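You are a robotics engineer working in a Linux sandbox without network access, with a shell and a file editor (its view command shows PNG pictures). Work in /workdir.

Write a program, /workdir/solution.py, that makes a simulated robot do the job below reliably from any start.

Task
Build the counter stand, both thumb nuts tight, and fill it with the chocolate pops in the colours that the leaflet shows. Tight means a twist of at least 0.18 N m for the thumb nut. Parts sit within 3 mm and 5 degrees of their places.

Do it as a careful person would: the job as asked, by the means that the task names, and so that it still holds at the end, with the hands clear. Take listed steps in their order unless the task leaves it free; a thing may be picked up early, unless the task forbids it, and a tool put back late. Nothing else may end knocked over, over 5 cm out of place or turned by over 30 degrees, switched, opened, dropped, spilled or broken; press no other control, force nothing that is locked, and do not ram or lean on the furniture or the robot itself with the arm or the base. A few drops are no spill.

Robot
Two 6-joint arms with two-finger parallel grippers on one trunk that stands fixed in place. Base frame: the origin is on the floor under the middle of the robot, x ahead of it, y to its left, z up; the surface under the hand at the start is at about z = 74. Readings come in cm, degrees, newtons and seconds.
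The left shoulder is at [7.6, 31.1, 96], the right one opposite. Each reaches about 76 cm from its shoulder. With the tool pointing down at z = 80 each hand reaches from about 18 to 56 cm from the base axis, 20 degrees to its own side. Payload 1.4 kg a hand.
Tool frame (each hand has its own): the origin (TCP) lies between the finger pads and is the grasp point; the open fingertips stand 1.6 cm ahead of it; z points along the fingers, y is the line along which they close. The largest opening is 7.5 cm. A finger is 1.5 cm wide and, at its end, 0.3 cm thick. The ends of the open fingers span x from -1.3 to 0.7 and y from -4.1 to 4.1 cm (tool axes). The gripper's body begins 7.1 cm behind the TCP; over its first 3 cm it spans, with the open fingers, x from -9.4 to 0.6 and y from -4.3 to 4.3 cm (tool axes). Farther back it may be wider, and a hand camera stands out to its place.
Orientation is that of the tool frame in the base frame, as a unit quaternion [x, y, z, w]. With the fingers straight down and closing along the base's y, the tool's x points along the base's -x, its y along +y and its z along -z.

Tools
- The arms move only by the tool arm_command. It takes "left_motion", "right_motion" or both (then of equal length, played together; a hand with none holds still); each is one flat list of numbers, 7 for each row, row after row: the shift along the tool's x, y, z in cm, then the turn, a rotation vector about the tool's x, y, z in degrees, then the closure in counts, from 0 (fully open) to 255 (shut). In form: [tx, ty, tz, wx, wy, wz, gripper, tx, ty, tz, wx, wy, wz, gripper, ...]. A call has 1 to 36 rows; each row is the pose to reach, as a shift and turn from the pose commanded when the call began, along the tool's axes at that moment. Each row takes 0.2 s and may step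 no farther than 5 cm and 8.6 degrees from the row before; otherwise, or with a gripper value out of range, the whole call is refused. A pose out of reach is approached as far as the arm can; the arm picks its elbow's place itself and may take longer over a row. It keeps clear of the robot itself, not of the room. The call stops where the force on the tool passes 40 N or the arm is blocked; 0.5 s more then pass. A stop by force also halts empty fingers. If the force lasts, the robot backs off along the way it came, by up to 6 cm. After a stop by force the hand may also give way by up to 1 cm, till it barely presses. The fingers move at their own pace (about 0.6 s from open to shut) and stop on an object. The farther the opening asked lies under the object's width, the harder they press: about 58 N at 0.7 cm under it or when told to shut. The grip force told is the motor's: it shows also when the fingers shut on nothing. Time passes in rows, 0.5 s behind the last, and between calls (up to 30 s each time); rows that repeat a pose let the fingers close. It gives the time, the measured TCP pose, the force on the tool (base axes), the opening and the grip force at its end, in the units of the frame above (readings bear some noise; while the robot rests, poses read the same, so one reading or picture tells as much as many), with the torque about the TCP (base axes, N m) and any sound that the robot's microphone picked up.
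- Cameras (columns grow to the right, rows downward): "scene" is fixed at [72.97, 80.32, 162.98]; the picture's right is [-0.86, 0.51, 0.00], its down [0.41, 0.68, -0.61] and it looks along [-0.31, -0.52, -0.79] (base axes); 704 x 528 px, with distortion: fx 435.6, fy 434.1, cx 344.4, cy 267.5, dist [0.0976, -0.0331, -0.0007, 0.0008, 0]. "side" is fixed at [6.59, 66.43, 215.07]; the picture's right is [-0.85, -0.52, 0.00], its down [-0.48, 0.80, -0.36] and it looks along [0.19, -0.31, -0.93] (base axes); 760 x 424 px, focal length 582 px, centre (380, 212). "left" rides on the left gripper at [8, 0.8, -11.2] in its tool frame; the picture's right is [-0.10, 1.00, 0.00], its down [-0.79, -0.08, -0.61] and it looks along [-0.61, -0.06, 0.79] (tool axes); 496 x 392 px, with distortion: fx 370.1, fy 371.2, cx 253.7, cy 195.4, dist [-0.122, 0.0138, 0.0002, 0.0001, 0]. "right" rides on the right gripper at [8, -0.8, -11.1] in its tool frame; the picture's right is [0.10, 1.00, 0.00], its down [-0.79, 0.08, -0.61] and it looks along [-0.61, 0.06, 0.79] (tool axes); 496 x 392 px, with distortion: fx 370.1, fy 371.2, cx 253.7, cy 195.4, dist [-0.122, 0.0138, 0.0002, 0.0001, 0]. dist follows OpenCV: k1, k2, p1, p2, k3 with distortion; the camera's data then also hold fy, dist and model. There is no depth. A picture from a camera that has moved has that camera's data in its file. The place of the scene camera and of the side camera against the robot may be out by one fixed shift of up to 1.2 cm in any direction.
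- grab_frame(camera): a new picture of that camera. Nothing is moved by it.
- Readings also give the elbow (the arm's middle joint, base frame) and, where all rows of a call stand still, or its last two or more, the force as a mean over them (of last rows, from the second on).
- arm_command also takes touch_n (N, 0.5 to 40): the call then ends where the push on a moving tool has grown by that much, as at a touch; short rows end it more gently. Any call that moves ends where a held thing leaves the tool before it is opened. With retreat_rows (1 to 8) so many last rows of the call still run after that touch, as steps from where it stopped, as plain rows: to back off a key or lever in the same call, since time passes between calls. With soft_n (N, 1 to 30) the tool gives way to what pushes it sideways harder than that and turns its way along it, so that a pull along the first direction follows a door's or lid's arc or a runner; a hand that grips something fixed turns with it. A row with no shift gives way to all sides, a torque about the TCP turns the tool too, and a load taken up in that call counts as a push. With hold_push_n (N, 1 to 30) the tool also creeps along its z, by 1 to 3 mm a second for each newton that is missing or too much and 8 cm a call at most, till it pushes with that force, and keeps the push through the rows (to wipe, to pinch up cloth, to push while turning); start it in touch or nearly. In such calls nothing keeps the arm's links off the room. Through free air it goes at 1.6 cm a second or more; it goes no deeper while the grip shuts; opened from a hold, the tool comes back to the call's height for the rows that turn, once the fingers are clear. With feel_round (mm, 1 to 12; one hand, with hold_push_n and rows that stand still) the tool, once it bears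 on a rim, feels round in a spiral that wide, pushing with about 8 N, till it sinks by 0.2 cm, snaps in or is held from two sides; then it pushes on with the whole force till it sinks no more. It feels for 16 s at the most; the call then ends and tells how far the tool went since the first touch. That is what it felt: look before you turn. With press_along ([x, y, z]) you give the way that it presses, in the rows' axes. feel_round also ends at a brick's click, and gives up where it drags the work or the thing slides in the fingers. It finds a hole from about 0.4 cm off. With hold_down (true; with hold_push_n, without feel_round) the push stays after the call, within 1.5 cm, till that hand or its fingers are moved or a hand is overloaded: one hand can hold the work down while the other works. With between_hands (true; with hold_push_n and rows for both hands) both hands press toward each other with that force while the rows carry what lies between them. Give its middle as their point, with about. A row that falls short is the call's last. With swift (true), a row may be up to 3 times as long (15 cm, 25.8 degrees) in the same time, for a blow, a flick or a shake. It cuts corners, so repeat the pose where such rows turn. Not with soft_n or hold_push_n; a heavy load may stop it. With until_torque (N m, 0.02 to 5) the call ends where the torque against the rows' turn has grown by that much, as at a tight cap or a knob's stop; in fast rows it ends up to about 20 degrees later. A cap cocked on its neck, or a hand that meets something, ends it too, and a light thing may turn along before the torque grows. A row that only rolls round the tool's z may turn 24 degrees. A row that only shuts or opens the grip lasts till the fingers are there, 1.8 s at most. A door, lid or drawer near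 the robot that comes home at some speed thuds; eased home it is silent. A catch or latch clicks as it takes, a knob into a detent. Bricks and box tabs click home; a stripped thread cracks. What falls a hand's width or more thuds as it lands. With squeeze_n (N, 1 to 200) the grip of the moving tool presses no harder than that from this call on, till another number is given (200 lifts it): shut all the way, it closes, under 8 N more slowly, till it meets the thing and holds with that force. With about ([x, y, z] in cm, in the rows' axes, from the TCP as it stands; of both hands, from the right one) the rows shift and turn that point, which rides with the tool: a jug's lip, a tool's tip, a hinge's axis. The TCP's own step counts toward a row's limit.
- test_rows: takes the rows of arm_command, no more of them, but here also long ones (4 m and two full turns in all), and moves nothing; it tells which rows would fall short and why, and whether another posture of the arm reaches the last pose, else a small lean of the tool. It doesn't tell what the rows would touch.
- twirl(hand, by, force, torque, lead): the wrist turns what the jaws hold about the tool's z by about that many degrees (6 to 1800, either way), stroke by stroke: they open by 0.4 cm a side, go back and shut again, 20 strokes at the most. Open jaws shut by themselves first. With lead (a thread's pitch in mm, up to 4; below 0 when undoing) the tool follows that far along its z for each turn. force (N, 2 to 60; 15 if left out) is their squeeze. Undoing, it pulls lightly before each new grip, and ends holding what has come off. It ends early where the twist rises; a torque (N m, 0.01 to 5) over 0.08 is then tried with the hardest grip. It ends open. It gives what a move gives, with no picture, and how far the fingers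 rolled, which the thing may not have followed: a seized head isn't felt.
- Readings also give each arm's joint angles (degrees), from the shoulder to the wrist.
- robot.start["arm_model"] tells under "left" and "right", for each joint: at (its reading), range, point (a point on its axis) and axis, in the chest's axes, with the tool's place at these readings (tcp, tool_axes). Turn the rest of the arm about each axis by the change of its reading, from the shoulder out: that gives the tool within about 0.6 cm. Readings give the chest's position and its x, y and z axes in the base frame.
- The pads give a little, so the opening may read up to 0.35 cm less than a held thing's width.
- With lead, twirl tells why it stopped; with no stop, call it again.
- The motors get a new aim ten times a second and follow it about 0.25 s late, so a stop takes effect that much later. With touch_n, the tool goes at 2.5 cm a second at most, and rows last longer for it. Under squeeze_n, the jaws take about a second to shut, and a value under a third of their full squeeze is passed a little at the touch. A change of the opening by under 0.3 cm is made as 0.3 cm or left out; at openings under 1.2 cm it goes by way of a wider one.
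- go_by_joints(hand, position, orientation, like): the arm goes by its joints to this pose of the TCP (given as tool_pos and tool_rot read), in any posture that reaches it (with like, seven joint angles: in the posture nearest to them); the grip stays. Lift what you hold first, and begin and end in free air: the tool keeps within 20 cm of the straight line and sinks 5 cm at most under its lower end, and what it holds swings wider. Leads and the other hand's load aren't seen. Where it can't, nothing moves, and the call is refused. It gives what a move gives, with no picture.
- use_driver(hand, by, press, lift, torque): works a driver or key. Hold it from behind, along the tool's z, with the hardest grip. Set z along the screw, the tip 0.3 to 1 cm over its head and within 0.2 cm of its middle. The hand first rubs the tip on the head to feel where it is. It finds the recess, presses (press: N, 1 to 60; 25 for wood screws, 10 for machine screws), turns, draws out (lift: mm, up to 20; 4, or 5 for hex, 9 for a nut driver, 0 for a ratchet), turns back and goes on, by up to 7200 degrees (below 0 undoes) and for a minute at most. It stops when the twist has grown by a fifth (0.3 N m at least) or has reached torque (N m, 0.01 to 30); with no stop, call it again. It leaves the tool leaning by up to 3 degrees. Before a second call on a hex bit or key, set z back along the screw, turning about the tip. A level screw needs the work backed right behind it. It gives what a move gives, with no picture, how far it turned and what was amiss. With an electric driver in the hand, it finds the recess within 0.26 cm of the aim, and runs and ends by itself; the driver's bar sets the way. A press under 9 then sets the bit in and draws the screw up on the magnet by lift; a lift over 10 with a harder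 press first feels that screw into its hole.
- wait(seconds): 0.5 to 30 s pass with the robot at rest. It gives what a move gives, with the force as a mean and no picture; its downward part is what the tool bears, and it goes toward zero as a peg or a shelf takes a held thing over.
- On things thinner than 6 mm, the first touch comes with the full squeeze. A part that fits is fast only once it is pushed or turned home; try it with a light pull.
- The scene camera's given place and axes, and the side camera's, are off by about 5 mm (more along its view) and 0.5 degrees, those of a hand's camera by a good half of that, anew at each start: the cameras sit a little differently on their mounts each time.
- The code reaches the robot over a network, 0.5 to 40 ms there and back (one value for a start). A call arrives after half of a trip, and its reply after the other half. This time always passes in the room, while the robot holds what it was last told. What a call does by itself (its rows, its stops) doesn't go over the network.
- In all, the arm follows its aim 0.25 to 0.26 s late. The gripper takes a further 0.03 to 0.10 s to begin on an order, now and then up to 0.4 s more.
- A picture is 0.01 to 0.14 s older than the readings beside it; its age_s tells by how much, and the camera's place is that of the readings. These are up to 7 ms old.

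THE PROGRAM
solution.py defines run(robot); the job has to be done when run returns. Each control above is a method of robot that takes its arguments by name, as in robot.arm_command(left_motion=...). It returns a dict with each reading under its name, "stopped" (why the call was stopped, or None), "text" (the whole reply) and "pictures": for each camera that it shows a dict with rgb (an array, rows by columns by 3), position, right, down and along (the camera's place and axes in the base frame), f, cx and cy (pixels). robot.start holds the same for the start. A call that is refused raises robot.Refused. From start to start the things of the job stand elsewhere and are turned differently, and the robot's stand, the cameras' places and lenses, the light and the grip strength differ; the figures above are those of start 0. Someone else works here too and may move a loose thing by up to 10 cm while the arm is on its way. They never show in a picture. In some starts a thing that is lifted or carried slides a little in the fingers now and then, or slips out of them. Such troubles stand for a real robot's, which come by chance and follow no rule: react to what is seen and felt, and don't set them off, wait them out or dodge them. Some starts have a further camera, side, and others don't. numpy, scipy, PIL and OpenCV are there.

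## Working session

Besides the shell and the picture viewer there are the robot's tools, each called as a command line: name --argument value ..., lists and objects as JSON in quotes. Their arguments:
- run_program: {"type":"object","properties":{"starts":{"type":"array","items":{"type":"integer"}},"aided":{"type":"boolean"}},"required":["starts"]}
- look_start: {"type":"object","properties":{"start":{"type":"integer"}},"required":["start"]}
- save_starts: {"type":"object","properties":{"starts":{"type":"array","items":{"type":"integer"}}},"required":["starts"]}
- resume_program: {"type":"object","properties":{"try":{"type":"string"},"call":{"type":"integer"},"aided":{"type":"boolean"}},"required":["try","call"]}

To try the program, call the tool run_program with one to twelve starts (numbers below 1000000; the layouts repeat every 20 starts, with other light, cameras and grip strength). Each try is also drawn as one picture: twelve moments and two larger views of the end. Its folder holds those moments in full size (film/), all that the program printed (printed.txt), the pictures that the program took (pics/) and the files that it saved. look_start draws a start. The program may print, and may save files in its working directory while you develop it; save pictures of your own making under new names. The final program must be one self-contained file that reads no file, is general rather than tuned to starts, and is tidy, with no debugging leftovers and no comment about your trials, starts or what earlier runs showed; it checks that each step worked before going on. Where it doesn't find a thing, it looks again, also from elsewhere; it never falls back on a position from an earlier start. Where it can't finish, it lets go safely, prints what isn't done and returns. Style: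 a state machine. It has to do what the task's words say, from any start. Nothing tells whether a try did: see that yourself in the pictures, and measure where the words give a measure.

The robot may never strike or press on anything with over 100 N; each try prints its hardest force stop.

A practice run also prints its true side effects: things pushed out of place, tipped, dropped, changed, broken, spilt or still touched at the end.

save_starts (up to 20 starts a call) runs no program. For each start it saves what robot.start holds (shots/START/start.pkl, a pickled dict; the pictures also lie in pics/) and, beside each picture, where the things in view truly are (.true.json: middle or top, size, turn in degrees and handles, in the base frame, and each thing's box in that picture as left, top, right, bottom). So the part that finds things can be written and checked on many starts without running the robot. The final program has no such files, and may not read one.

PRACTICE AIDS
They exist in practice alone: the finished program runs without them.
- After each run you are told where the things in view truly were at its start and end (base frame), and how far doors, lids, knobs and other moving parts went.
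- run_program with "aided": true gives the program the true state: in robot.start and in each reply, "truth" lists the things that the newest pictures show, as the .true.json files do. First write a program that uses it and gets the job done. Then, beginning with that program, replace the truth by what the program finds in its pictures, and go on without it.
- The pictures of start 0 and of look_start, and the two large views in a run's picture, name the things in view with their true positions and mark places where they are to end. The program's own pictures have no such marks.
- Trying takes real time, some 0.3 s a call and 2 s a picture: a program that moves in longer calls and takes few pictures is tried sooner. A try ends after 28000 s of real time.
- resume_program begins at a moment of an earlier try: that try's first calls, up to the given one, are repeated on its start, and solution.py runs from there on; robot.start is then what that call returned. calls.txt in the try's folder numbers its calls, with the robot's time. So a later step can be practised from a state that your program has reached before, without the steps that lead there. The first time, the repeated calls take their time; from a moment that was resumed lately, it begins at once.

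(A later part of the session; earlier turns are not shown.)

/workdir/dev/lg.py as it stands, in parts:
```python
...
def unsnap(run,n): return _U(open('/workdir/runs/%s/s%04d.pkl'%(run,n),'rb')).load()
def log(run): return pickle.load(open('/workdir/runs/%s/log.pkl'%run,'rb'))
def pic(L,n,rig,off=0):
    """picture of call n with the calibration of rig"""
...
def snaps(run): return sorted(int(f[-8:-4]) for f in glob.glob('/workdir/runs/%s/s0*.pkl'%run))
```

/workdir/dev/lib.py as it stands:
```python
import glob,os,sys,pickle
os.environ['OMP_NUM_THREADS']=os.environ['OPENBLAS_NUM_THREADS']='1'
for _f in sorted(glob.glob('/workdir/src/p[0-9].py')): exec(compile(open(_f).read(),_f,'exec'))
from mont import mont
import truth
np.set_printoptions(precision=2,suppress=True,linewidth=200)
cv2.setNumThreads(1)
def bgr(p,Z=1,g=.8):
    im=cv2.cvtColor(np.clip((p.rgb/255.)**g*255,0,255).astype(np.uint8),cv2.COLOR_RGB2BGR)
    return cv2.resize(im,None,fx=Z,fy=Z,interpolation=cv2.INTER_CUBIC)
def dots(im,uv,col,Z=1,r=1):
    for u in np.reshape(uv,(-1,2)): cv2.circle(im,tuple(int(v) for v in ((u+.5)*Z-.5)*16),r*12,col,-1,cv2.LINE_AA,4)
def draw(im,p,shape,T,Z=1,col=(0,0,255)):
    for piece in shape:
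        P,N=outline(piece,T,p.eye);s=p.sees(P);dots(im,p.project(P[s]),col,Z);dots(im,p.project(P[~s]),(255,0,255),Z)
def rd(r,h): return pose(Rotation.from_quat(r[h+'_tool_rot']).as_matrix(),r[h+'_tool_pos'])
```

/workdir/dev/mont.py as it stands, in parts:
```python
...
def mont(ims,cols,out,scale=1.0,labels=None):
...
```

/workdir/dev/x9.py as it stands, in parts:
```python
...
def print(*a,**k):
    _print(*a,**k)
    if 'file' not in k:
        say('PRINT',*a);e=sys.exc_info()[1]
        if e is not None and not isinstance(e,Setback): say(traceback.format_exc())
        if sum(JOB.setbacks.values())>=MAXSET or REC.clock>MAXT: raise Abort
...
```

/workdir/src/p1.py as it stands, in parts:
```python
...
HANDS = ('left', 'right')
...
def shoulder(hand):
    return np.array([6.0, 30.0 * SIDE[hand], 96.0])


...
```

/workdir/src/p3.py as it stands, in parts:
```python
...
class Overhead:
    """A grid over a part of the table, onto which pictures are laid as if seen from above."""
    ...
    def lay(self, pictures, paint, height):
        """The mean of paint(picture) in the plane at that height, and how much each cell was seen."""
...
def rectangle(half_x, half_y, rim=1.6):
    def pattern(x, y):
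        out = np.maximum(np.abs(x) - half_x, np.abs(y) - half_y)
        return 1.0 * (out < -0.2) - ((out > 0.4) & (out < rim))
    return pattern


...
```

```bash
cd /workdir; cat src/p7*.py
```

```text
# ------------------------------------------------------------------------------------- handling

SQUEEZE = {'pillar': 25, 'nut': 40, 'shelf': 40, 'stick': 30, 'slack': 3, **dict.fromkeys(FLAVOURS, 5)}
LEAD = np.array([1, 1, 1, 0.4, 0.4, 0])

# A nut drops onto its rod to LEAD_IN above its seat and turns about THREAD degrees from there.
# Twists are in N m; TIGHT leaves a margin over the 0.18 asked for, yet does not swing the stand.
LEAD_IN, THREAD, SNUG, TIGHT = 0.7, 2000, 0.11, 0.3
FINGERTIPS = vec(0, [-1.5, 1.5], 1.2)

# The points of a thing, in its own frame, that have to find a rod or a socket.
PROBES = {'pillar': vec(0, 0, [-PILLAR_HEIGHT / 2]), 'nut': vec(0, 0, [-NUT_HEIGHT / 2]),
          'shelf': vec(0, [ROD_Y, -ROD_Y], -SHELF_THICK / 2), **dict.fromkeys(FLAVOURS, vec(0, 0, [-STICK]))}


def trusted(picture):
    """The picture with its camera's pose taken as true, so that it tells where things are against the hand itself."""
    picture.doubt = Calibration.SCATTER
    return picture


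class Hold:
    """A thing in a hand: its pose in the tool's frame, its width there, the opening, and where it came from."""

    def __init__(self, hand, kind, grip, width, gap, origin):
        self.hand, self.kind, self.grip, self.width, self.gap, self.origin = hand, kind, grip, width, gap, origin

    @property
    def grips(self):
        """This one grip, in the form in which the planner lists grips."""
        return self.grip[None], np.array([self.width]), np.zeros(1)

    @property
    def by_ball(self):
        return self.kind in FLAVOURS and self.width > BALL

    def square(self):
        """Makes the grip such as the flat pads force it to be, and gives the doubt that is left about it."""
        if self.kind != 'shelf':
            axis = self.grip[:3, 2] * ([1, 1, 1] if self.by_ball else [1, 0, 1])
            self.grip = along(self.grip[:3, 3] * [1, 0, 1], axis, self.grip[:3, 0])
        turn = [4, 6, 4] if self.by_ball else [1.5, 3, 1.5] if self.kind == 'shelf' else [0.6, 3, 0.6]
        return spread(turn, [0.3, 0.1, 0.3])


class Hands:
    """Taking things and putting them."""

    def __init__(self, rig, scene, planner):
        self.rig, self.scene, self.planner = rig, scene, planner
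        self.hold = None

    def find_again(self, hand, thing):
        """Corrects the pose of a loose thing that lies before the hand, from elsewhere if it is not plain to see."""
        scene, picture = self.scene, self.rig.picture(hand)
        doubt = spread([3, 3, 5], [0.45] * 3) if thing.kind in FLAVOURS else spread([0.7, 0.7, 2], [0.5, 0.5, 0.2])
        spheres, solids = place_spheres(thing.pose, spheres_of(thing.kind)), scene.solids(thing)
        points = spheres[:, :3]
        for last in (False, True):
            plain = np.average(in_sight(picture.eye[None], points, solids, 0.4)[0] | ~picture.sees(points), 0, spheres[:, 3] ** 2)
            seen, merit = refit([trusted(picture)], thing.kind, thing.pose, doubt, 22)
            if merit > 0.3 and (last or plain > 0.7):
                thing.pose = seen
                return
            if not last:
                picture = scene.close_look(points, 18, solids, [hand], earlier=[picture])
        raise Setback('the %s is not where it was' % thing.kind)

    def lookout(self, hand, ready, thing):
        """The pose, at or above the one ready for a grip, from which the hand's camera sees most of the thing."""
        rig, rises = self.rig, np.arange(0, 7.0)
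        poses, solids = shifted(ready, vec(0, 0, rises)), self.scene.solids(thing)
        q, margin = rig.calibration.joints(hand, poses)
        cameras, spheres = rig.calibration.camera(hand, q), place_spheres(thing.pose, spheres_of(thing.kind))
        shown = self.scene.share_in_view(hand, cameras, spheres[:, :3]) & in_sight(cameras[:, :3, 3], spheres[:, :3], solids, 0.5)
        free = np.logical_and.accumulate((margin > 1) & (rig.room(hand, q, solids) > 0.2))
        return poses[np.argmax(free * (1 + np.average(shown, 1, spheres[:, 3]) - 0.03 * rises))]

    def approach(self, hand, thing, tool, back):
        """Goes to a tool pose by way of one behind it, both corrected by a look at the thing. Gives the pose."""
        rig, expected = self.rig, thing.pose
        lookout = rig.posture(hand, self.lookout(hand, tool @ back, thing))
        rig.travel(hand, lookout, self.scene.solids(), 0.8)
        self.find_again(hand, thing)
        if effort(rig.q(hand), lookout) > 0.2:
            rig.travel(hand, lookout, self.scene.solids(), 0.8)
        twist = twist_to(expected, thing.pose)
        tool = shifted(turned(tool, twist[:3] * EZ, expected[:3, 3]), twist[3:])
        q, margin = rig.calibration.joints(hand, np.array([tool @ back, tool]))
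        blocked = norm(twist[3:]) > 1 and rig.room(hand, q, self.scene.solids(thing)).min() < 0
        if blocked or margin.min() < -1.5 or clearance(rig.spheres(hand, q), ROBOT_BODY, 0).min() < -0.2:
            raise PoorPlan('the %s lies otherwise than planned for' % thing.kind)
        rig.resync(hand)
        rig.trace(hand, np.concatenate([straight(rig.tool(hand), tool @ back), straight(tool @ back, tool)[1:]]), 0.3)
        if norm((rig.tool(hand) - tool)[:3, 3]) > 1.3:
            raise Setback('the fingers were held up on their way to the %s' % thing.kind)
        rig.settle(hand, tool, FINGERTIPS, 0.12, 3)
        return tool

    def drag(self, thing, stroke):
        """Lays the shut fingertips behind a thing and draws them along."""
        rig, hand = self.rig, stroke.hand
        self.set_fingers(hand, SHUT)
        tool = self.approach(hand, thing, shifted(stroke.first, EZ), pose(p=2 * stroke.first[2, :3]))
        for _ in range(4):
            rig.slide(hand, shifted(rig.aimed(hand), (tool - rig.tool(hand))[:3, 3] - 1.1 * EZ), 0.2)
        rig.slide(hand, shifted(rig.aimed(hand), stroke.shift + 0.7 * unit(stroke.shift)), 0.12)
        rig.slide(hand, shifted(rig.tool(hand), 4 * EZ), 0.3)

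    def pick(self, thing, plan):
        rig, scene, hand, tool = self.rig, self.scene, plan.hand, thing.pose @ inv(plan.grip)
        self.planner.tried.append(tool)
        self.set_fingers(hand, plan.width + SPARE_GAP)
        self.approach(hand, thing, tool, pose(p=-BACK_OFF * EZ))
        gap = rig.set_gap(hand, 0, SQUEEZE[thing.kind if plan.width > 1 else 'stick'])
        if abs(gap - plan.width + 0.1) > 0.3:
            raise Setback('the fingers did not close on the %s' % thing.kind)
        grip = inv(rig.tool(hand)) @ thing.pose
        grip[1, 3] = plan.grip[1, 3]
        self.hold = Hold(hand, thing.kind, grip, plan.width, gap, thing.pose)
        scene.loose.remove(thing)
        rig.load[hand] = place_spheres(grip, spheres_of(thing.kind))
        self.withdraw(hand, 3)
        self.measure_in_hand()
        self.planner.tried.pop()

    def withdraw(self, hand, least=0, gap=None):
        """Draws a hand out from among the things until it has room, also for the given gap; straight up if it holds one."""
        rig, tool = self.rig, self.rig.tool(hand)
        ways = EZ[None] if len(rig.load[hand]) else unit([-tool[:3, 2], EZ - tool[:3, 2], EZ, EZ + EX])
        lengths = np.arange(0, 11, 0.5)
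        poses = shifted(tool, ways[:, None] * lengths[:, None])
        q, margin = rig.calibration.joints(hand, poses)
        rooms = np.minimum([rig.room(hand, q, self.scene.solids(), g) for g in (None, gap)], 1) + 0.05 * np.minimum(margin, 0)
        way = np.argmax(rooms[0, :, :10].mean(1) - [0, 0, 0, 0.3][:len(ways)])
        end = np.argmax(np.where(lengths < least, -np.inf, rooms[:, way].min(0) - 0.03 * lengths))
        if end:
            rig.slide(hand, poses[way, end], 0.25)

    def set_fingers(self, hand, gap):
        """Opens or shuts an empty hand, gently and clear of all things."""
        rig = self.rig
        if rig.grip[hand] != closure(gap):
            self.withdraw(hand, 0, gap)
            if rig.set_gap(hand, gap, SQUEEZE['slack']) > gap and rig.grip_force(hand) > 1.2:
                rig.set_gap(hand, rig.gap(hand) + RELEASE_GAP)
                raise Setback('something is between the fingers')

    def holding(self):
        """Whether the thing is still in the hand; forgets it if not."""
        hold = self.hold
        if hold and abs(self.rig.gap(hold.hand) - hold.gap) > min(0.45, hold.gap / 2):
            self.hold, self.rig.load[hold.hand] = None, NO_LOAD
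        return self.hold is not None

    def check_hold(self):
        kind = self.hold.kind
        if not self.holding():
            raise Setback('the %s left the hand' % kind)

    def held_pose(self):
        return self.rig.tool(self.hold.hand) @ self.hold.grip

    def measure_in_hand(self):
        self.measure([trusted(self.rig.picture(self.hold.hand))])

    def measure(self, pictures):
        """Sees how the thing sits in the hand, farther afield if it seems to have slid. Tells whether it was seen."""
        self.check_hold()
        rig, hold = self.rig, self.hold
        tool, best = rig.tool(hold.hand), (None, 0)
        axes = np.kron(np.eye(2), tool[:3, :3])
        doubt = axes @ hold.square() @ axes.T
        for scale in (1, 2.2):
            if best[1] < 0.45:
                seen, merit = refit(pictures, hold.kind, tool @ hold.grip, scale ** 2 * doubt, 14 * scale)
                best = (seen, merit) if merit > 1.2 * best[1] else best
        if best[1] > 0.2:
            hold.grip = inv(tool) @ best[0]
            rig.load[hold.hand] = place_spheres(hold.grip, spheres_of(hold.kind))
        return best[1] > 0.2

    def measure_at_work(self):
        """Measures the held thing against the stand; from a third side unless two pictures tell all."""
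        scene, hold = self.scene, self.hold
        pictures = watched, own = self.look_at_work(hold.hand)
        seen, T = self.measure(pictures), self.held_pose()
        eyes = [p.eye for p in pictures if hold.kind in FLAVOURS and shows_stick(p, hold.kind, T)]
        if not seen or hold.kind in FLAVOURS and crosswise(eyes, eyes, T[:3, 3]).max(initial=0) < 0.5:
            self.station_watcher(eyes + [watched.eye])
            if not self.measure(scene.update([scene.look(watched.hand, [Thing(hold.kind, T)]), watched, own])):
                raise Setback('the %s is not seen in the hand' % hold.kind)

    def plan_put(self, place):
        return self.planner.puts(self.hold.hand, *self.hold.grips, place, self.scene.solids(), 0)

    def station_watcher(self, others):
        """Brings the free hand's camera to where it sees the stand and the held thing, across the other views of it."""
        rig, scene, hold = self.rig, self.scene, self.hold
        hand, T = OTHER[hold.hand], self.held_pose()
        probes = apply(T, PROBES[hold.kind])
        focus = np.vstack([probes, probes - EZ * 1.2, probes + EZ * 1.2, T[:3, 3] + 1.6 * EZ])
        rim = apply(scene.stand, grid([-7.5, 7.5], np.linspace(-15.5, 15.5, 6), [BASE_TOP]))
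        postures, cameras = rig.viewpoints(hand, (2 * focus.mean(0) + rim.mean(0)) / 3, 22, 55, 15)
        eyes, arm = cameras[:, :3, 3], rig.spheres(hold.hand, load=NO_LOAD)
        shown = [scene.share_in_view(hand, cameras, points) & ~hidden(eyes[:, None], points, arm) for points in (focus, rim)]
        lines = eyes - probes.mean(0)
        merits = (80 * (shown[0] & in_sight(eyes, focus, scene.solids(), 0)).mean(1) + 30 * shown[1].mean(1)
                  + 35 * crosswise(eyes, others, T[:3, 3]).min(1) - 15 * np.abs(unit(lines)[:, 2] - 0.5) - 0.7 * norm(lines)
                  - 1.5 * effort(rig.q(hand), postures))
        scene.go_to_best(hand, postures, merits, scene.unexplored() + rig.arm_solids(hold.hand, 3))

    def look_at_work(self, hand):
        """Pictures from the watching hand and the working hand."""
        held = [Thing(self.hold.kind, self.held_pose())] if self.hold else []
        pictures = self.scene.update([self.scene.look(h, held) for h in (OTHER[hand], hand)])
        if all(p.on_stand is None for p in pictures):
            raise Setback('the stand is not where it was')
        return pictures

    def above(self, seat, height):
        """The tool pose that holds the thing so high above a seat given in the stand's frame."""
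        return shifted(self.scene.stand @ seat, height * EZ) @ inv(self.hold.grip)

    def bring(self, place):
        """Carries the thing over its place. Gives the place in the stand's frame, with the spin chosen."""
        rig, scene, hand = self.rig, self.scene, self.hold.hand
        plan = self.plan_put(place)
        if plan is None:
            raise Setback('the %s cannot be put from this grip' % self.hold.kind)
        seat = inv(scene.stand) @ plan.target
        self.set_fingers(OTHER[hand], SHUT)
        rig.travel(hand, rig.posture(hand, self.above(seat, place.entry + HOVER + 0.4)), scene.solids(), 0.6)
        self.station_watcher([rig.eye(hand)])
        return seat

    def line_up(self, seat, height):
        """Holds the thing true above its seat, as two cameras see it."""
        rig, hold = self.rig, self.hold
        for _ in range(4):
            self.measure_at_work()
            tool, probes = self.above(seat, height), apply(hold.grip, PROBES[hold.kind])
            twist = twist_to(rig.tool(hold.hand), tool)
            if norm(twist[:3]) < 2.5 and norm(twist[3:] * [1, 1, 0.5]) < 0.6:
                return
            rig.settle(hold.hand, tool, probes, 0.2, 2)

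    def miss(self, goal):
        """The twist that is wanting to a goal, its shift taken halfway between the hand and the held thing's end."""
        now, probes = self.rig.tool(self.hold.hand), apply(self.hold.grip, PROBES[self.hold.kind])
        error = twist_to(now, goal)
        error[3:] = 0.5 * error[3:] + 0.5 * (apply(goal, probes) - apply(now, probes)).mean(0)
        return error

    def lower(self, goal, mouth, run_up=0.6):
        """Sinks the tool on the upright line to a goal, slowest about the height of the mouth.

        Ends there or where the tool is held up, and gives the height that is left.
        """
        rig, hand, trail = self.rig, self.hold.hand, []
        lead = np.clip(twist_to(rig.tool(hand), rig.aimed(hand)), -LEAD, LEAD)
        while True:
            self.check_hold()
            height, level = (T[2, 3] - goal[2, 3] for T in (rig.tool(hand), rig.aimed(hand)))
            trail.append((level, height))
            earlier = [then for aim, then in trail if level + 0.7 < aim <= trail[0][0] - run_up]
            if height < -0.15 or height - level > 1.5 or earlier and earlier[-1] - height < 0.2:
                return height
            lead = np.clip(lead + 0.6 * self.miss(goal) * (len(trail) > 1), -LEAD, LEAD)
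            step = np.clip(0.5 * min(abs(level - mouth), max(level, 0)), 0.25, 1.0)
            rig.slide(hand, shifted(twisted(goal, lead), (level - step) * EZ), 0.3)

    def rub(self, goal):
        """Draws the held thing to and fro, star-wise, over the rod that holds it up. Tells whether it sank."""
        rig, hand = self.rig, self.hold.hand
        centre, top, misses = rig.aimed(hand), rig.tool(hand)[2, 3], [np.zeros(3)]
        for turn, reach in enumerate(np.linspace(0.4, 0.9, 10)):
            rig.slide(hand, shifted(centre, reach * heading(165 * turn)), 0.07)
            self.check_hold()
            if rig.tool(hand)[2, 3] < top - 0.25:
                return True
            misses.append(self.miss(goal)[3:] * [1, 1, 0])
            centre = shifted(centre, 0.2 * (misses[-1] + misses[-2]))
        return False

    def in_socket(self, seat):
        """Whether the cameras see the stick of the held pop down in the socket of its seat."""
        self.measure_at_work()
        point = (SOCKET - STICK) * EZ
        miss = apply(self.held_pose(), point) - apply(self.scene.stand @ seat, point)
        return norm(miss[:2]) < 0.45 and miss[2] < 0.7

    def let_go(self):
        rig, hold = self.rig, self.hold
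        now, aim = rig.tool(hold.hand), rig.aimed(hold.hand)
        rig.slide(hold.hand, shifted(now, max(aim[2, 3] - now[2, 3], -0.15) * EZ))
        rig.set_gap(hold.hand, hold.width + RELEASE_GAP)
        self.hold, rig.load[hold.hand] = None, NO_LOAD
        rig.slide(hold.hand, rig.tool(hold.hand) @ pose(p=-3.4 * EZ), 0.3)

    def insert(self, place):
        """Brings the held thing onto its rod or into its socket. Gives its seat in the stand's frame."""
        rig, hold = self.rig, self.hold
        seat, mouth = self.bring(place), place.entry
        near = {'nut': 0.22, 'pillar': mouth - 1.5}.get(hold.kind, 0.35)
        for attempt in range(5):
            if attempt:
                self.station_watcher([rig.eye(hand) for hand in HANDS])
            self.line_up(seat, mouth + HOVER)
            goal = shifted(self.above(seat, 0), 0.15 * heading(120 * attempt) * (attempt > 1))
            rig.resync(hold.hand)
            left = self.lower(goal, mouth)
            while left > near and hold.kind not in FLAVOURS and self.rub(goal):
                left = self.lower(goal, mouth, 0)
            if hold.kind == 'pillar' and 0.35 < left < near:
                rig.set_gap(hold.hand, 0, SQUEEZE['slack'])
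                self.lower(goal, mouth, 0)
            self.scene.calibration.new_place(0.15)
            if self.in_socket(seat) if hold.kind in FLAVOURS else left < near:
                return seat
            rig.slide(hold.hand, shifted(goal, (mouth + HOVER + 0.4) * EZ), 0.2)
        raise Setback('the %s did not go in' % hold.kind)

    def set_down(self, place):
        """Sets the held thing down on the table."""
        rig, scene, hold = self.rig, self.scene, self.hold
        places = [place._replace(pose=shifted(place.pose, lift * EZ)) for lift in (0, 0.3, 0.6)]
        plan = next(filter(None, map(self.plan_put, places)), None)
        if plan is None:
            raise Setback('the %s cannot be set down from this grip' % hold.kind)
        rig.travel(hold.hand, rig.posture(hold.hand, shifted(plan.target @ inv(hold.grip), 2.5 * EZ)), scene.solids(), 0.6)
        self.measure_in_hand()
        rig.resync(hold.hand)
        self.lower(plan.target @ inv(hold.grip), 0)
        thing = Thing(hold.kind, plan.target)
        scene.loose.append(thing)
        self.let_go()
        self.find_again(hold.hand, thing)

    def nut_height(self, hand, slot):
        """How high the hand's camera sees a nut above its seat."""
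        scene, nut = self.scene, self.scene.mounted[slot]
        scene.calibration.new_place(0.2)
        picture = scene.look(hand)
        seen, merit = refit([picture], 'nut', scene.stand @ nut.pose, spread([1] * 3, [0.06, 0.06, 0.25]), 14)
        if merit < 0.2:
            raise Setback('the nut is not seen on its rod')
        nut.pose = pose(p=[slot.x, slot.y, seen[2, 3] - TABLE])
        return nut.point[2] - slot.z

    def wind(self, hand, first, centre, span, press, idling):
        """One stroke on a nut, in small steps once it is snug. Tells whether the nut came tight.

        Idling lists the twists read while the nut ran free, which are the arm's own friction.
        """
        rig, angle, twists, wary, tight = self.rig, 0, [0], 0, False
        rig.settle(hand, first, FINGERTIPS, 0.15, 2)
        if abs(rig.set_gap(hand, 0, SQUEEZE['nut']) - NUT_WIDTH) > 0.3:
            raise Setback('the fingers did not close on the nut')
        while angle < span - 1 and not tight:
            arc = np.linspace(angle, min(angle + (2.5 if wary else 75), span), 15)[1:]
            poses = shifted(turned(first, vec(0, 0, -arc), centre), -press * EZ)
            whole = rig.trace(hand, poses, 0.8, until_torque=1.0 if wary else 0.15)
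            reached = (bearing(first[:3, 1]) - bearing(rig.tool(hand)[:3, 1]) + 30) % 360 - 30
            angle = arc[-1] if whole else max(reached, angle + 0.5)
            if whole and not wary:
                idling.append(rig.twist(hand))
            twists.append(rig.twist(hand) - np.median(idling))
            wary = 5 if twists[-1] > SNUG or not whole else max(wary - 1, 0)
            tight = min(twists[-2:]) > TIGHT or min(twists[-6:]) > 0.7 * TIGHT
            if rig.gap(hand) < NUT_WIDTH - 0.35:
                raise Setback('the fingers slid off the nut')
        rig.slide(hand, shifted(rig.tool(hand), 0.3 * EZ))
        rig.set_gap(hand, NUT_WIDTH + STROKE_GAP)
        return tight

    def screw(self, slot):
        """Runs a nut down its rod, stroke by stroke, until it is tight."""
        rig, scene, seat = self.rig, self.scene, np.array(slot[1:4])
        hand, first, span = self.planner.stroke(apply(scene.stand, seat), scene.solids(but=slot))
        first, height, idling = inv(scene.stand) @ first, LEAD_IN, [0.04]
        rig.park(OTHER[hand], scene.solids())
        self.set_fingers(hand, NUT_WIDTH + STROKE_GAP)
        rig.travel(hand, rig.posture(hand, scene.stand @ first @ pose(p=-BACK_OFF * EZ)), scene.solids(), 0.8)
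        self.nut_height(hand, slot)
        rig.resync(hand)
        rig.slide(hand, scene.stand @ shifted(first, (height + 0.3) * EZ), 0.3)
        for _ in range(int(1.7 * THREAD / span) + 1):
            height = np.clip((height - LEAD_IN * span / THREAD + self.nut_height(hand, slot)) / 2, 0, LEAD_IN)
            start = shifted(first, height * EZ)
            if self.wind(hand, scene.stand @ start, apply(scene.stand, seat), span, 0.4 * height, idling):
                break
            back = shifted(turned(start, vec(0, 0, np.linspace(-span, 0, 45)[1:]), seat), 0.3 * EZ)
            if not rig.trace(hand, scene.stand @ back, 1.0, until_torque=0.25):
                raise Setback('the open fingers caught on something')
        else:
            raise Setback('the nut does not come tight')
        rig.slide(hand, rig.tool(hand) @ pose(p=-3.4 * EZ), 0.3)
        scene.calibration.new_place(0.5)
        if self.nut_height(hand, slot) > 0.35:
            raise Setback('the nut is stuck above the shelf')

    def free(self):
        """After a setback: opens fingers that have caught something by chance, and draws both hands back."""
        rig = self.rig
        for hand in HANDS:
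            if rig.grip[hand] == closure(0) and not (self.holding() and self.hold.hand == hand):
                rig.set_gap(hand, rig.gap(hand) + RELEASE_GAP)
            self.withdraw(hand, 4 * (rig.tool(hand)[2, 3] < TABLE + SHELF_TOP + STICK + 3))

    def give_up(self):
        """Lowers a thing that is still held onto whatever is under it, and lets it go."""
        if self.holding():
            tool = self.rig.tool(self.hold.hand)
            self.lower(shifted(tool, (TABLE - tool[2, 3]) * EZ), 0)
            self.let_go()
```

```bash
cd /workdir; cat src/p8*.py; ls dev; cat dev/lg.py; cat dev/col.py
```

```text
# ---------------------------------------------------------------------------------- the machine

# A place on the stand: the kind that belongs there, its middle, and how deep it goes on or in.
Slot = namedtuple('Slot', 'kind x y z entry')
RODS = (ROD_Y, -ROD_Y)
FRAME = ([Slot('pillar', ROW_X, y, BASE_TOP + PILLAR_HEIGHT / 2, ROD_TOP - BASE_TOP) for y in RODS]
         + [Slot('shelf', ROW_X, 0, SHELF_TOP - SHELF_THICK / 2, ROD_TOP - SHELF_TOP + SHELF_THICK)]
         + [Slot('nut', ROW_X, y, SHELF_TOP + NUT_HEIGHT / 2, ROD_TOP - SHELF_TOP) for y in RODS])
SOCKETS = [(ROW_X, y, SHELF_TOP + STICK) for y in SHELF_ROW] + [(-ROW_X, y, BASE_TOP + STICK) for y in BASE_ROW]

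# So many setbacks are borne for one slot.
PATIENCE = 8


class Job:
    """The state machine. Each state is a method that gives the next one; a setback leads to recover."""

    def __init__(self, robot):
        self.rig = Rig(robot)
        self.scene, self.planner = Scene(self.rig), Planner(self.rig)
        self.hands = Hands(self.rig, self.scene, self.planner)
        self.slots, self.done, self.awkward, self.setbacks, self.drags = [], set(), [], Counter(), Counter()
        self.slot, self.thing, self.plan, self.resting = None, None, None, None

    def run(self, state):
        """Goes from state to state. A refused call or a fit that breaks down counts as a setback, too."""
        while state:
            try:
                state = state()
            except Exception as trouble:
                print('%s: %s' % (state.__name__, trouble))
                self.setbacks[self.slot] += 1
                if self.setbacks[self.slot] >= PATIENCE + 4:
                    state = self.finish
                else:
                    state = self.choose if isinstance(trouble, PoorPlan) else self.recover

    def place(self, slot):
        spins = np.array([0, 180.0]) if slot.kind == 'shelf' else ANY_SPIN
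        short = LEAD_IN * (slot.kind == 'nut')
        return Place(self.scene.stand @ pose(p=slot[1:4] + short * EZ), slot.entry - short, spins)

    def finished_stand(self):
        return [solid for slot in self.slots for solid in solids_of(slot.kind, self.place(slot).pose)]

    def seen_at(self, slot, seat, pictures):
        """The thing that the pictures show at a slot, in the stand's frame, and whether it sits there well."""
        stand = self.scene.stand
        slack = 1.5 if slot.kind in FLAVOURS else 1
        seen, merit = refit(pictures, slot.kind, stand @ seat, slack ** 2 * spread([2] * 3, [0.3, 0.3, 0.2]), 12 * slack)
        thing = Thing(slot.kind, inv(stand) @ seen, merit)
        miss = (apply(thing.pose, PROBES[slot.kind]) - apply(seat, PROBES[slot.kind])) * [0.7, 0.7, 1]
        return thing, merit > 0.15 and norm(miss).max() < 0.45 * slack and angle_between(thing.pose[:3, 2], EZ) < 12

    def confirm(self, slot, seat, pictures):
        """Makes sure that a thing sits at its slot, with closer looks where the pictures leave doubt."""
        scene = self.scene
        scene.mounted[slot] = Thing(slot.kind, seat)
        for _ in range(4):
            if pictures and self.seen_at(slot, seat, pictures[-2:])[1]:
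                return
            points = place_spheres(scene.stand @ seat, spheres_of(slot.kind))[:, :3]
            pictures = pictures + [scene.close_look(points, 20, scene.solids(slot), earlier=pictures)]
        del scene.mounted[slot]
        self.done.discard(slot)
        raise Setback('the %s does not sit in its place' % slot.kind)

    # ---- ways to get at one of some things; each gives the state that sets about it, or None

    def plan_direct(self, things, slot):
        plans = [(self.planner.direct(thing, self.place(slot), self.scene.solids(thing)), thing) for thing in things]
        self.plan, self.thing = max(plans, key=lambda pair: pair[0].merit if pair[0] else -np.inf)
        self.resting = None
        return self.plan and self.pick

    def plan_relay(self, things, slot, bold=False):
        planner, scene = self.planner, self.scene
        for self.thing in things:
            solids = scene.solids(self.thing)
            holds = {hand: planner.takes(hand, self.thing, solids, bold) for hand in HANDS}
            self.plan = planner.relay(holds, slot.kind, self.place(slot), scene.spots, solids, self.finished_stand())
            if self.plan:
                self.resting = Place(self.plan.target, 0.5, ANY_SPIN)
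                return self.pick
        return None

    def plan_drag(self, things, most):
        for self.thing in things:
            self.plan = self.drags[self.thing.kind] < most and self.planner.drag(self.thing, self.scene.solids(self.thing))
            if self.plan:
                return self.drag
        return None

    # ---- the states

    def start(self):
        for hand in HANDS:
            self.scene.measure_fingers(hand)
        self.scene.find_stand()
        for hand in HANDS:
            self.scene.calibrate(hand)
        return self.survey

    def survey(self):
        scene = self.scene
        try:
            scene.sweep(scene.cells())
            scene.take_stock()
        finally:
            scene.pictures = []
        if not self.slots:
            pops = [Slot(flavour, *at, SOCKET) for flavour, at in zip(scene.read_leaflet(), SOCKETS)]
            far = {slot: min(norm(self.place(slot).pose[:3, 3] - shoulder(hand)) for hand in HANDS) for slot in pops}
            self.slots = FRAME + sorted(pops, key=lambda slot: (-slot.z, -far[slot]))
        fixed = solids_of('base', scene.stand) + [s for thing in scene.fixtures for s in thing.solids] + self.finished_stand()
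        self.awkward = [thing for thing in scene.loose if thing.kind in FLAVOURS + ('nut',)
                        and not self.planner.can_take(thing, fixed)]
        return self.choose

    def choose(self):
        scene = self.scene
        waiting = [slot for slot in self.slots if slot not in self.done and (slot in FRAME or self.setbacks[slot] < PATIENCE)]
        if not waiting or self.setbacks[waiting[0]] >= PATIENCE:
            return self.check
        self.slot = slot = waiting[0]
        if slot in scene.mounted:
            return self.screw
        for thing in scene.loose:
            thing.level()
        for thing in self.awkward:
            homes = [home for home in waiting if home.kind == thing.kind]
            state = thing in scene.loose and homes and (self.plan_relay([thing], homes[-1]) or self.plan_drag([thing], 2))
            if state:
                return state
        things = [thing for thing in scene.loose if thing.kind == slot.kind]
        if not things:
            raise Setback('no %s was found' % slot.kind)
        state = (self.plan_direct(things, slot) or self.plan_relay(things, slot) or self.plan_drag(things, 2)
                 or self.plan_relay(things, slot, bold=True) or self.plan_drag(things, 5))
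        if state:
            return state
        neighbours = [other for other in scene.loose if other not in things + self.awkward
                      and min(norm(other.point - thing.point) for thing in things) < 12]
        self.awkward += neighbours
        raise (PoorPlan if neighbours else Setback)('no %s can be taken' % slot.kind)

    def drag(self):
        self.drags[self.thing.kind] += 1
        self.hands.drag(self.thing, self.plan)
        return self.survey

    def pick(self):
        self.hands.pick(self.thing, self.plan)
        return self.set_down if self.resting else self.put

    def set_down(self):
        self.hands.set_down(self.resting)
        return self.choose

    def put(self):
        hands, slot, hand = self.hands, self.slot, self.hands.hold.hand
        if hands.plan_put(self.place(slot)) is None:
            return self.put_aside
        seat = hands.insert(self.place(slot))
        hands.let_go()
        self.scene.mounted[slot] = Thing(slot.kind, seat)
        self.confirm(slot, seat, hands.look_at_work(hand))
        if slot.kind != 'nut':
            self.done.add(slot)
        return self.choose

    def put_aside(self):
        """Chooses where to set the held thing down, so as to take it anew."""
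        scene, hold = self.scene, self.hands.hold
        spots, solids = scene.spots, scene.solids()
        plan = self.planner.relay({hold.hand: hold.grips}, hold.kind, self.place(self.slot), spots, solids, self.finished_stand())
        if plan:
            self.resting = Place(plan.target, 0.5, ANY_SPIN)
        else:
            self.resting = hold.kind != 'shelf' and self.planner.anywhere(hold, spots, solids) or Place(hold.origin, 0.5, NO_SPIN)
        return self.set_down

    def screw(self):
        self.hands.screw(self.slot)
        self.done.add(self.slot)
        return self.choose

    def recover(self):
        """Draws back, finds the stand again, and goes on with what is held or looks over the table anew."""
        scene, hands = self.scene, self.hands
        hands.free()
        if not self.slots and len(scene.calibration.sights) < 12:
            return self.start
        idle = [hand for hand in HANDS if not len(self.rig.load[hand])]
        for hand in idle:
            hands.set_fingers(hand, SHUT)
        if hands.hold:
            self.rig.park(hands.hold.hand, scene.solids())
        scene.calibration.new_place(4)
        scene.find_stand(idle)
        if hands.hold:
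            return self.put_aside if self.resting or self.setbacks[self.slot] % 2 == 0 else self.put
        if self.slot in scene.mounted and self.slot not in self.done:
            self.confirm(self.slot, scene.mounted[self.slot].pose, [])
            if self.slot.kind != 'nut':
                self.done.add(self.slot)
            return self.choose
        return self.survey

    def check(self):
        """Looks over the finished stand."""
        scene, pictures = self.scene, []
        shown = [slot for slot in self.slots if slot in self.done and slot.kind != 'pillar']
        for hand in HANDS:
            self.hands.set_fingers(hand, SHUT)
        for _ in range(2 * bool(shown)):
            points = apply(scene.stand, [slot[1:4] for slot in shown])
            pictures.append(scene.close_look(points + 2 * EZ, 28, [], earlier=pictures))
        for self.slot in shown:
            self.confirm(self.slot, scene.mounted[self.slot].pose, pictures)
        return self.finish

    def finish(self):
        """Lets go, takes the arms away and tells what is not done."""
        hands = self.hands
        for step in (hands.free, hands.give_up, *[partial(self.rig.park, hand, self.scene.unexplored()) for hand in HANDS]):
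            try:
                step()
            except Exception as trouble:
                print('finish: %s' % trouble)
        left = ['%s at y = %+.0f cm' % (slot.kind, slot.y) for slot in self.slots if slot not in self.done]
        print('Not done: ' + (', '.join(left) or 'the whole job') if left or not self.slots else 'The stand is built and filled.')


def run(robot):
    job = Job(robot)
    job.run(job.start)
a1.py
a2.py
a3.py
a4.py
a5.py
a6.py
a7.py
a8.py
a9.py
build.sh
c1.py
c2.py
c3.py
c4.py
cal.pkl
cam0.py
col.py
cs.py
dbg.py
dry.py
e1.py
e2.py
ed.py
err1.py
err2.py
ev.py
fake.py
fit0.py
geo1.py
geo2.py
grip1.py
grip2.py
kin.py
l1.py
l2.py
l3.py
l4.py
l5.py
l6.py
l7.py
l8.py
lg.py
lib.py
lint.py
m1.py
m10.py
m2.py
m3.py
m4.py
m5.py
m6.py
m7.py
m8.py
m9.py
mem.py
mkw.py
mont.py
pl.py
plat.py
replay.py
rp.py
sh.py
show.py
smoke.py
solution_.py
sv.py
t1.py
t2.py
t3.py
t4.py
t5.py
t6.py
tmp.py
tmp2.py
top.py
truth.py
worlds.pkl
x1.py
x10.py
x11.py
x2.py
x3.py
x4.py
x5.py
x6.py
x7.py
x8.py
x9.py
xlib.py
zo.py
zoom.py
from lib import *
import io
class _U(pickle.Unpickler):
    def find_class(s,m,n): return ValueError if n=='Refused' else super().find_class(m,n)
    def persistent_load(s,n): return None if n in('REC','PIC') else Calibration.Sight if n=='Sight' else globals()[n]
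def unsnap(run,n): return _U(open('/workdir/runs/%s/s%04d.pkl'%(run,n),'rb')).load()
def log(run): return pickle.load(open('/workdir/runs/%s/log.pkl'%run,'rb'))
def pic(L,n,rig,off=0):
    """picture of call n with the calibration of rig"""
    n-=off;h=L[n][1]['camera'];d=dict(L[n][2]['pictures'][h]);d['rgb']=cv2.imdecode(d['rgb'],1)
    m=n
    while h+'_tool_pos' not in L[m][2]: m-=1
    rig.reply=L[m][2];rig.rested=True
    class R:
        def grab_frame(s,camera): return {'pictures':{h:d}}
    rig.robot=R();return rig.picture(h)
def crop(p,items,centre,half=2.5,size=400):
    u=p.project(centre[None])[0];r=half*p.lens.focal[0]/((centre-p.eye)@p.camera[:3,2]);Z=size/(2*r)
    M=np.array([[Z,0,size/2-Z*u[0]],[0,Z,size/2-Z*u[1]]]);im=cv2.warpAffine(bgr(p),M,(size,size),flags=cv2.INTER_CUBIC)
    for shape,T,col in items:
        for piece in shape:
            P,N=outline(piece,T,p.eye)
            for v in p.project(P[p.sees(P)]): cv2.circle(im,tuple(int(x) for x in (M@[*v,1])*16),18,col,-1,cv2.LINE_AA,4)
    return im
def snaps(run): return sorted(int(f[-8:-4]) for f in glob.glob('/workdir/runs/%s/s0*.pkl'%run))
from lg import *
ims=[];lab=[]
for run in sorted(glob.glob('/workdir/runs/%s_start*'%sys.argv[1])):
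    run=os.path.basename(run);L=log(run);s=snaps(run)[1];j=unsnap(run,s)
    n=max(i for i in range(s+1) if L[i][0]=='grab_frame');p=pic(L,n,j.rig);T=j.scene.leaflet@PAGE
    D=j.scene.leaflet@DIAGRAM;c=D[:3,3];up=T[:3,2];right=np.cross(up,D[:3,2])
    u,v=np.meshgrid(np.linspace(-7,7,280),np.linspace(5,-5,200));uv=p.project((c+u[...,None]*right+v[...,None]*up).reshape(-1,3)).reshape(200,280,2).astype(np.float32)
    a=cv2.remap(bgr(p),uv[...,0],uv[...,1],cv2.INTER_CUBIC)
    last={}
    T=[r[2]['truth'] for r in L if r[2].get('truth')][-1];b=np.full((120,280,3),200,np.uint8)
    base=[t for t in T if t['name']=='stand base'][0];S=flat(*base['centre'][:2],base['yaw']+90)
    for t in T:
        x,y,z=apply(inv(S),np.array(t['centre'],float))
        col={'milk':(40,70,120),'whit':(255,255,255),'ruby':(120,80,220),'thum':(0,200,220)}.get(t['name'][:4])
        if col and z>5: cv2.circle(b,(int(140-y*8),int(60-x*8)),12 if t['name'][:4]!='thum' else 7,col,-1)
    ims.append(np.vstack([a,b]));lab.append(run[-3:])
mont(ims,6,'/workdir/v/a.png',1,lab)
```

```bash
cd /workdir/dev; cat > tmp.py <<'E'
from lg import *
ims=[];lab=[]
for run in sorted(glob.glob('/workdir/runs/025_start*')):
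    run=os.path.basename(run);s=snaps(run);j=unsnap(run,s[3]);sp=j.scene.spots;S=j.scene.stand
    im=np.zeros((300,540,3),np.uint8)
    def px(p): return (int((100-p[1])*3),int((100-p[0])*3))
    for p in sp: cv2.circle(im,px(p),2,(0,200,0),-1)
    cv2.circle(im,px(S[:3,3]),6,(0,0,255),-1)
    for t in j.scene.loose: cv2.circle(im,px(t.point),3,(255,255,255),-1)
    for t in j.scene.fixtures: cv2.circle(im,px(t.point),5,(255,100,0),-1)
    for h in HANDS: cv2.circle(im,px(shoulder(h)),5,(0,255,255),-1)
    print(run,S[:3,3].round(1),sp.min(0).round(1),sp.max(0).round(1),len(sp), np.array([t.point for t in j.scene.loose]).min(0).round(0),np.array([t.point for t in j.scene.loose]).max(0).round(0))
    ims.append(im);lab.append(run[-3:])
mont(ims,3,'/workdir/v/a.png',1,lab)
E
python tmp.py; cat /workdir/src/p3*.py | sed -n 1,60p
```

```text
025_start182 [51.2 20.2 74. ] [ 31.2 -43.8  74. ] [84.  83.4 74. ] 2448 [ 31. -26.  75.] [76. 45. 76.]
025_start183 [41.9 28.3 74. ] [ 25.4 -35.7  74. ] [74.6 91.5 74. ] 2194 [ 27. -20.  75.] [62. 81. 76.]
025_start184 [43.5 10.7 74. ] [ 25.9 -53.3  74. ] [76.3 73.9 74. ] 2277 [ 27. -38.  75.] [60. 45. 79.]
025_start185 [45.4 40.1 74. ] [ 27.8 -23.9  74. ] [ 78.2 103.3  74. ] 2310 [ 26. -10.  75.] [61. 87. 76.]
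025_start186 [46.8 29.2 74. ] [ 30.4 -34.9  74. ] [79.6 87.5 74. ] 2104 [ 28. -24.  75.] [72. 71. 76.]
025_start187 [44.   7.6 74. ] [ 26.4 -52.8  74. ] [76.8 70.8 74. ] 2188 [ 27. -39.  75.] [63. 56. 76.]
025_start188 [50.1 16.4 74. ] [ 31.3 -47.6  74. ] [82.9 79.6 74. ] 2387 [ 30. -32.  75.] [74. 62. 76.]
025_start190 [50.3  7.  74. ] [ 31.5 -53.4  74. ] [83.1 70.2 74. ] 2340 [ 32. -33.  75.] [69. 62. 76.]
025_start192 [48.8 30.2 74. ] [ 22.8 -33.8  74. ] [81.6 93.4 74. ] 2614 [ 25. -21.  75.] [61. 80. 76.]
025_start193 [43.1 29.9 74. ] [ 25.4 -34.3  74. ] [75.8 92.9 74. ] 2404 [ 26. -19.  75.] [65. 77. 76.]
025_start194 [48.4 25.3 74. ] [ 30.8 -38.7  74. ] [81.2 88.5 74. ] 2263 [ 35. -21.  75.] [77. 72. 76.]
025_start195 [44.   9.7 74. ] [ 26.5 -54.3  74. ] [76.9 72.9 74. ] 2455 [ 30. -38.  75.] [63. 49. 78.]


# ------------------------------------------------------------------------------ finding things

class Overhead:
    """A grid over a part of the table, onto which pictures are laid as if seen from above."""

    def __init__(self, low, high, step=0.4):
        self.x, self.y, self.step = np.arange(low[0], high[0], step), np.arange(low[1], high[1], step), step

    def points(self, height):
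        return vec(self.x[:, None], self.y, TABLE + height)

    def lay(self, pictures, paint, height):
        """The mean of paint(picture) in the plane at that height, and how much each cell was seen."""
        points = self.points(height).astype(np.float32)
        total, seen = 0, np.zeros(points.shape[:2], np.float32)
        for picture in pictures:
            local = (points - picture.eye.astype(np.float32)) @ picture.camera[:3, :3].astype(np.float32)
            inside = (np.abs(local[..., :2]) < 0.85 * local[..., 2:]).all(-1) & (local[..., 2] < 80)
            uv, weight = np.full(seen.shape + (2,), -9, np.float32), np.zeros_like(seen)
            uv[inside] = picture.lens.project(local[inside])
            weight[inside] = np.minimum(40 / norm(local[inside]), 1.3) ** 2
            weight *= cv2.remap(picture.clear, uv, None, cv2.INTER_NEAREST)
            total = total + np.atleast_3d(cv2.remap(paint(picture), uv, None, cv2.INTER_LINEAR)) * weight[..., None]
            seen += weight
        return total / (seen[..., None] + 1e-3), seen

    def stencil(self, pattern, size, yaw=0.0):
        """A pattern(x, y) on cells of this grid, turned by yaw."""
        steps = np.arange(-int(size / self.step), int(size / self.step) + 1) * self.step
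        local = vec(steps[:, None], steps, 0) @ rot(yaw * EZ)
        return pattern(local[..., 0], local[..., 1]).astype(np.float32)

    def match(self, evidence, pattern, size, yaws):
        """Where a pattern of ones and minus ones fits evidence between -1 and 1 best, and how well."""
        best = (-1, None)
        for yaw in yaws:
            stencil = self.stencil(pattern, size, yaw)
            for sign in (1, -1):
                stencil[sign * stencil > 0] /= 2 * (sign * stencil > 0).sum()
            scores = cv2.filter2D(evidence.astype(np.float32), -1, stencil, borderType=cv2.BORDER_CONSTANT)
            i, j = np.unravel_index(scores.argmax(), scores.shape)
            best = max(best, (scores[i, j], flat(self.x[i], self.y[j], yaw)), key=lambda found: found[0])
        return best


def rectangle(half_x, half_y, rim=1.6):
    def pattern(x, y):
        out = np.maximum(np.abs(x) - half_x, np.abs(y) - half_y)
        return 1.0 * (out < -0.2) - ((out > 0.4) & (out < rim))
    return pattern


def woodwork(picture):
    return np.maximum(picture.colour('wood'), picture.colour('brass'))


def match_stand(pictures, view, yaws=np.arange(-90, 90, 4)):
    """The pose of the stand's base, to about a centimetre, and how well it matches."""
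```

View /workdir/v/a.png

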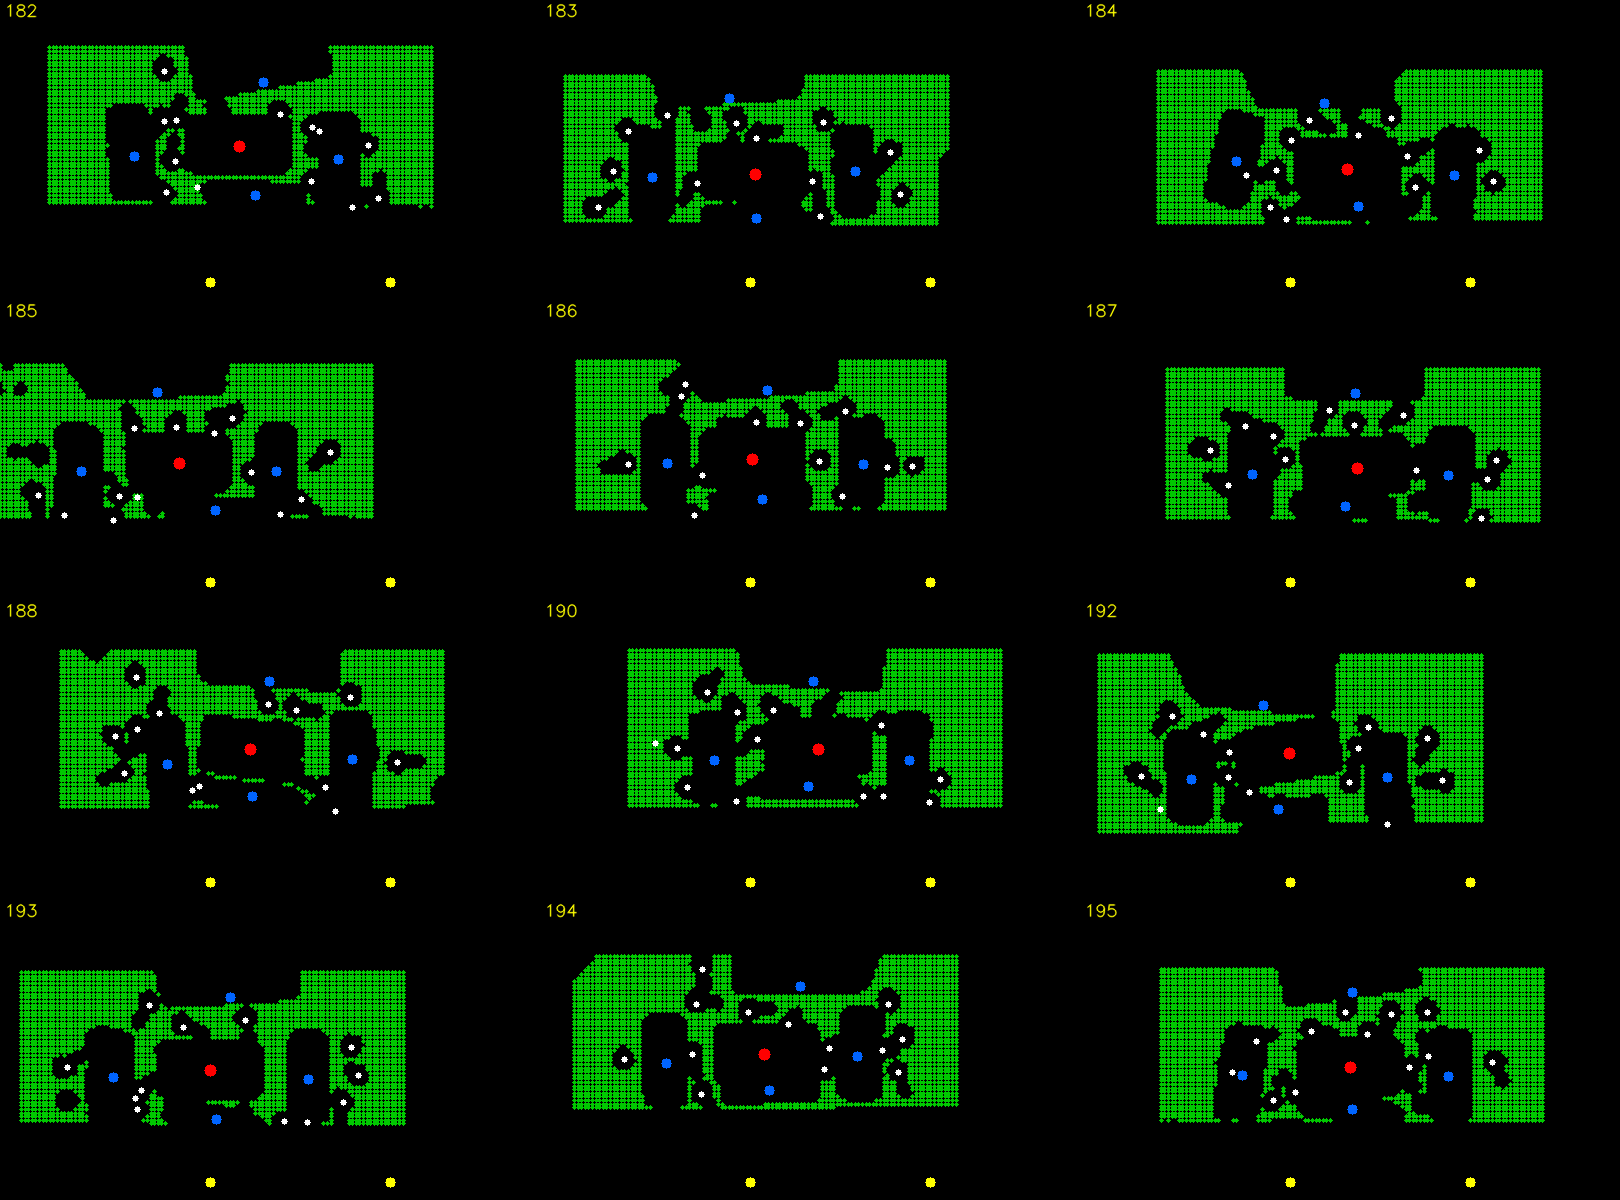

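```bash
cd /workdir/dev; cat > tmp.py <<'E'
from lg import *
ims=[];lab=[]
for run in sorted(glob.glob('/workdir/runs/025_start*')):
    run=os.path.basename(run);L=log(run);s=snaps(run);j=unsnap(run,s[2]);S=j.scene.stand
    ns=[i for i in range(s[2]) if L[i][0]=='grab_frame'][2:]
    pics=[pic(L,n,j.rig) for n in ns]
    view=Overhead(S[:2,3]-[45,85],S[:2,3]+[55,85],0.33)
    im,seen=view.lay(pics,lambda p: bgr(p).astype(np.float32),0)
    im=np.ascontiguousarray(im[::-1,::-1].clip(0,255).astype(np.uint8))
    def px(p): return (int((view.y[-1]-p[1])/.33),int((view.x[-1]-p[0])/.33))
    cv2.rectangle(im,px(S[:2,3]-[26,64]),px(S[:2,3]+[34,64]),(0,0,255),1)
    ims.append(im);lab.append(run[-3:])
    if run.endswith('182'):
        for t in [r[2]['truth'] for r in L if r[2].get('truth')][0]: print(t['name'],t.get('centre'),t.get('size'),t.get('yaw'))
mont(ims,3,'/workdir/v/a.png',1,lab)
E
python tmp.py
```

```text
stand base [50.8, 20.6, 78.7] [30.0, 14.0, 9.4] -90.0
stand shelf [34.4, 15.0, 76.6] [29.6, 4.0, 2.8] -92.0
wooden pillar [61.3, 7.0, 76.5] [2.4, 2.4, 5.0] -102.0
wooden pillar [51.3, -22.5, 76.5] [2.4, 2.4, 5.0] -75.0
milk chocolate pop [64.5, 28.7, 75.4] [3.1, 2.9, 8.9] -63.0
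white chocolate pop [36.7, -5.0, 74.9] [3.1, 2.9, 8.9] 118.0
ruby chocolate pop [36.5, -26.0, 74.9] [3.1, 2.9, 8.9] -94.0
milk chocolate pop [62.0, 40.9, 74.9] [3.1, 2.9, 8.9] -99.0
white chocolate pop [32.4, 45.4, 74.9] [3.1, 2.9, 8.9] 72.0
ruby chocolate pop [53.2, -5.0, 75.0] [3.1, 2.9, 8.9] 42.0
milk chocolate pop [56.7, 47.3, 74.9] [3.1, 2.9, 8.9] -101.0
white chocolate pop [48.5, 42.1, 74.9] [3.1, 2.9, 8.9] -85.0
ruby chocolate pop [32.7, -19.2, 74.9] [3.1, 2.9, 8.9] -137.0
thumb nut [75.4, 45.5, 74.8] [2.9, 2.8, 1.6] 127.0
thumb nut [57.3, -3.6, 74.8] [2.9, 2.8, 1.6] 40.0
drying block [46.5, -12.5, 75.3] [9.6, 25.0, 2.6] -90.0
```

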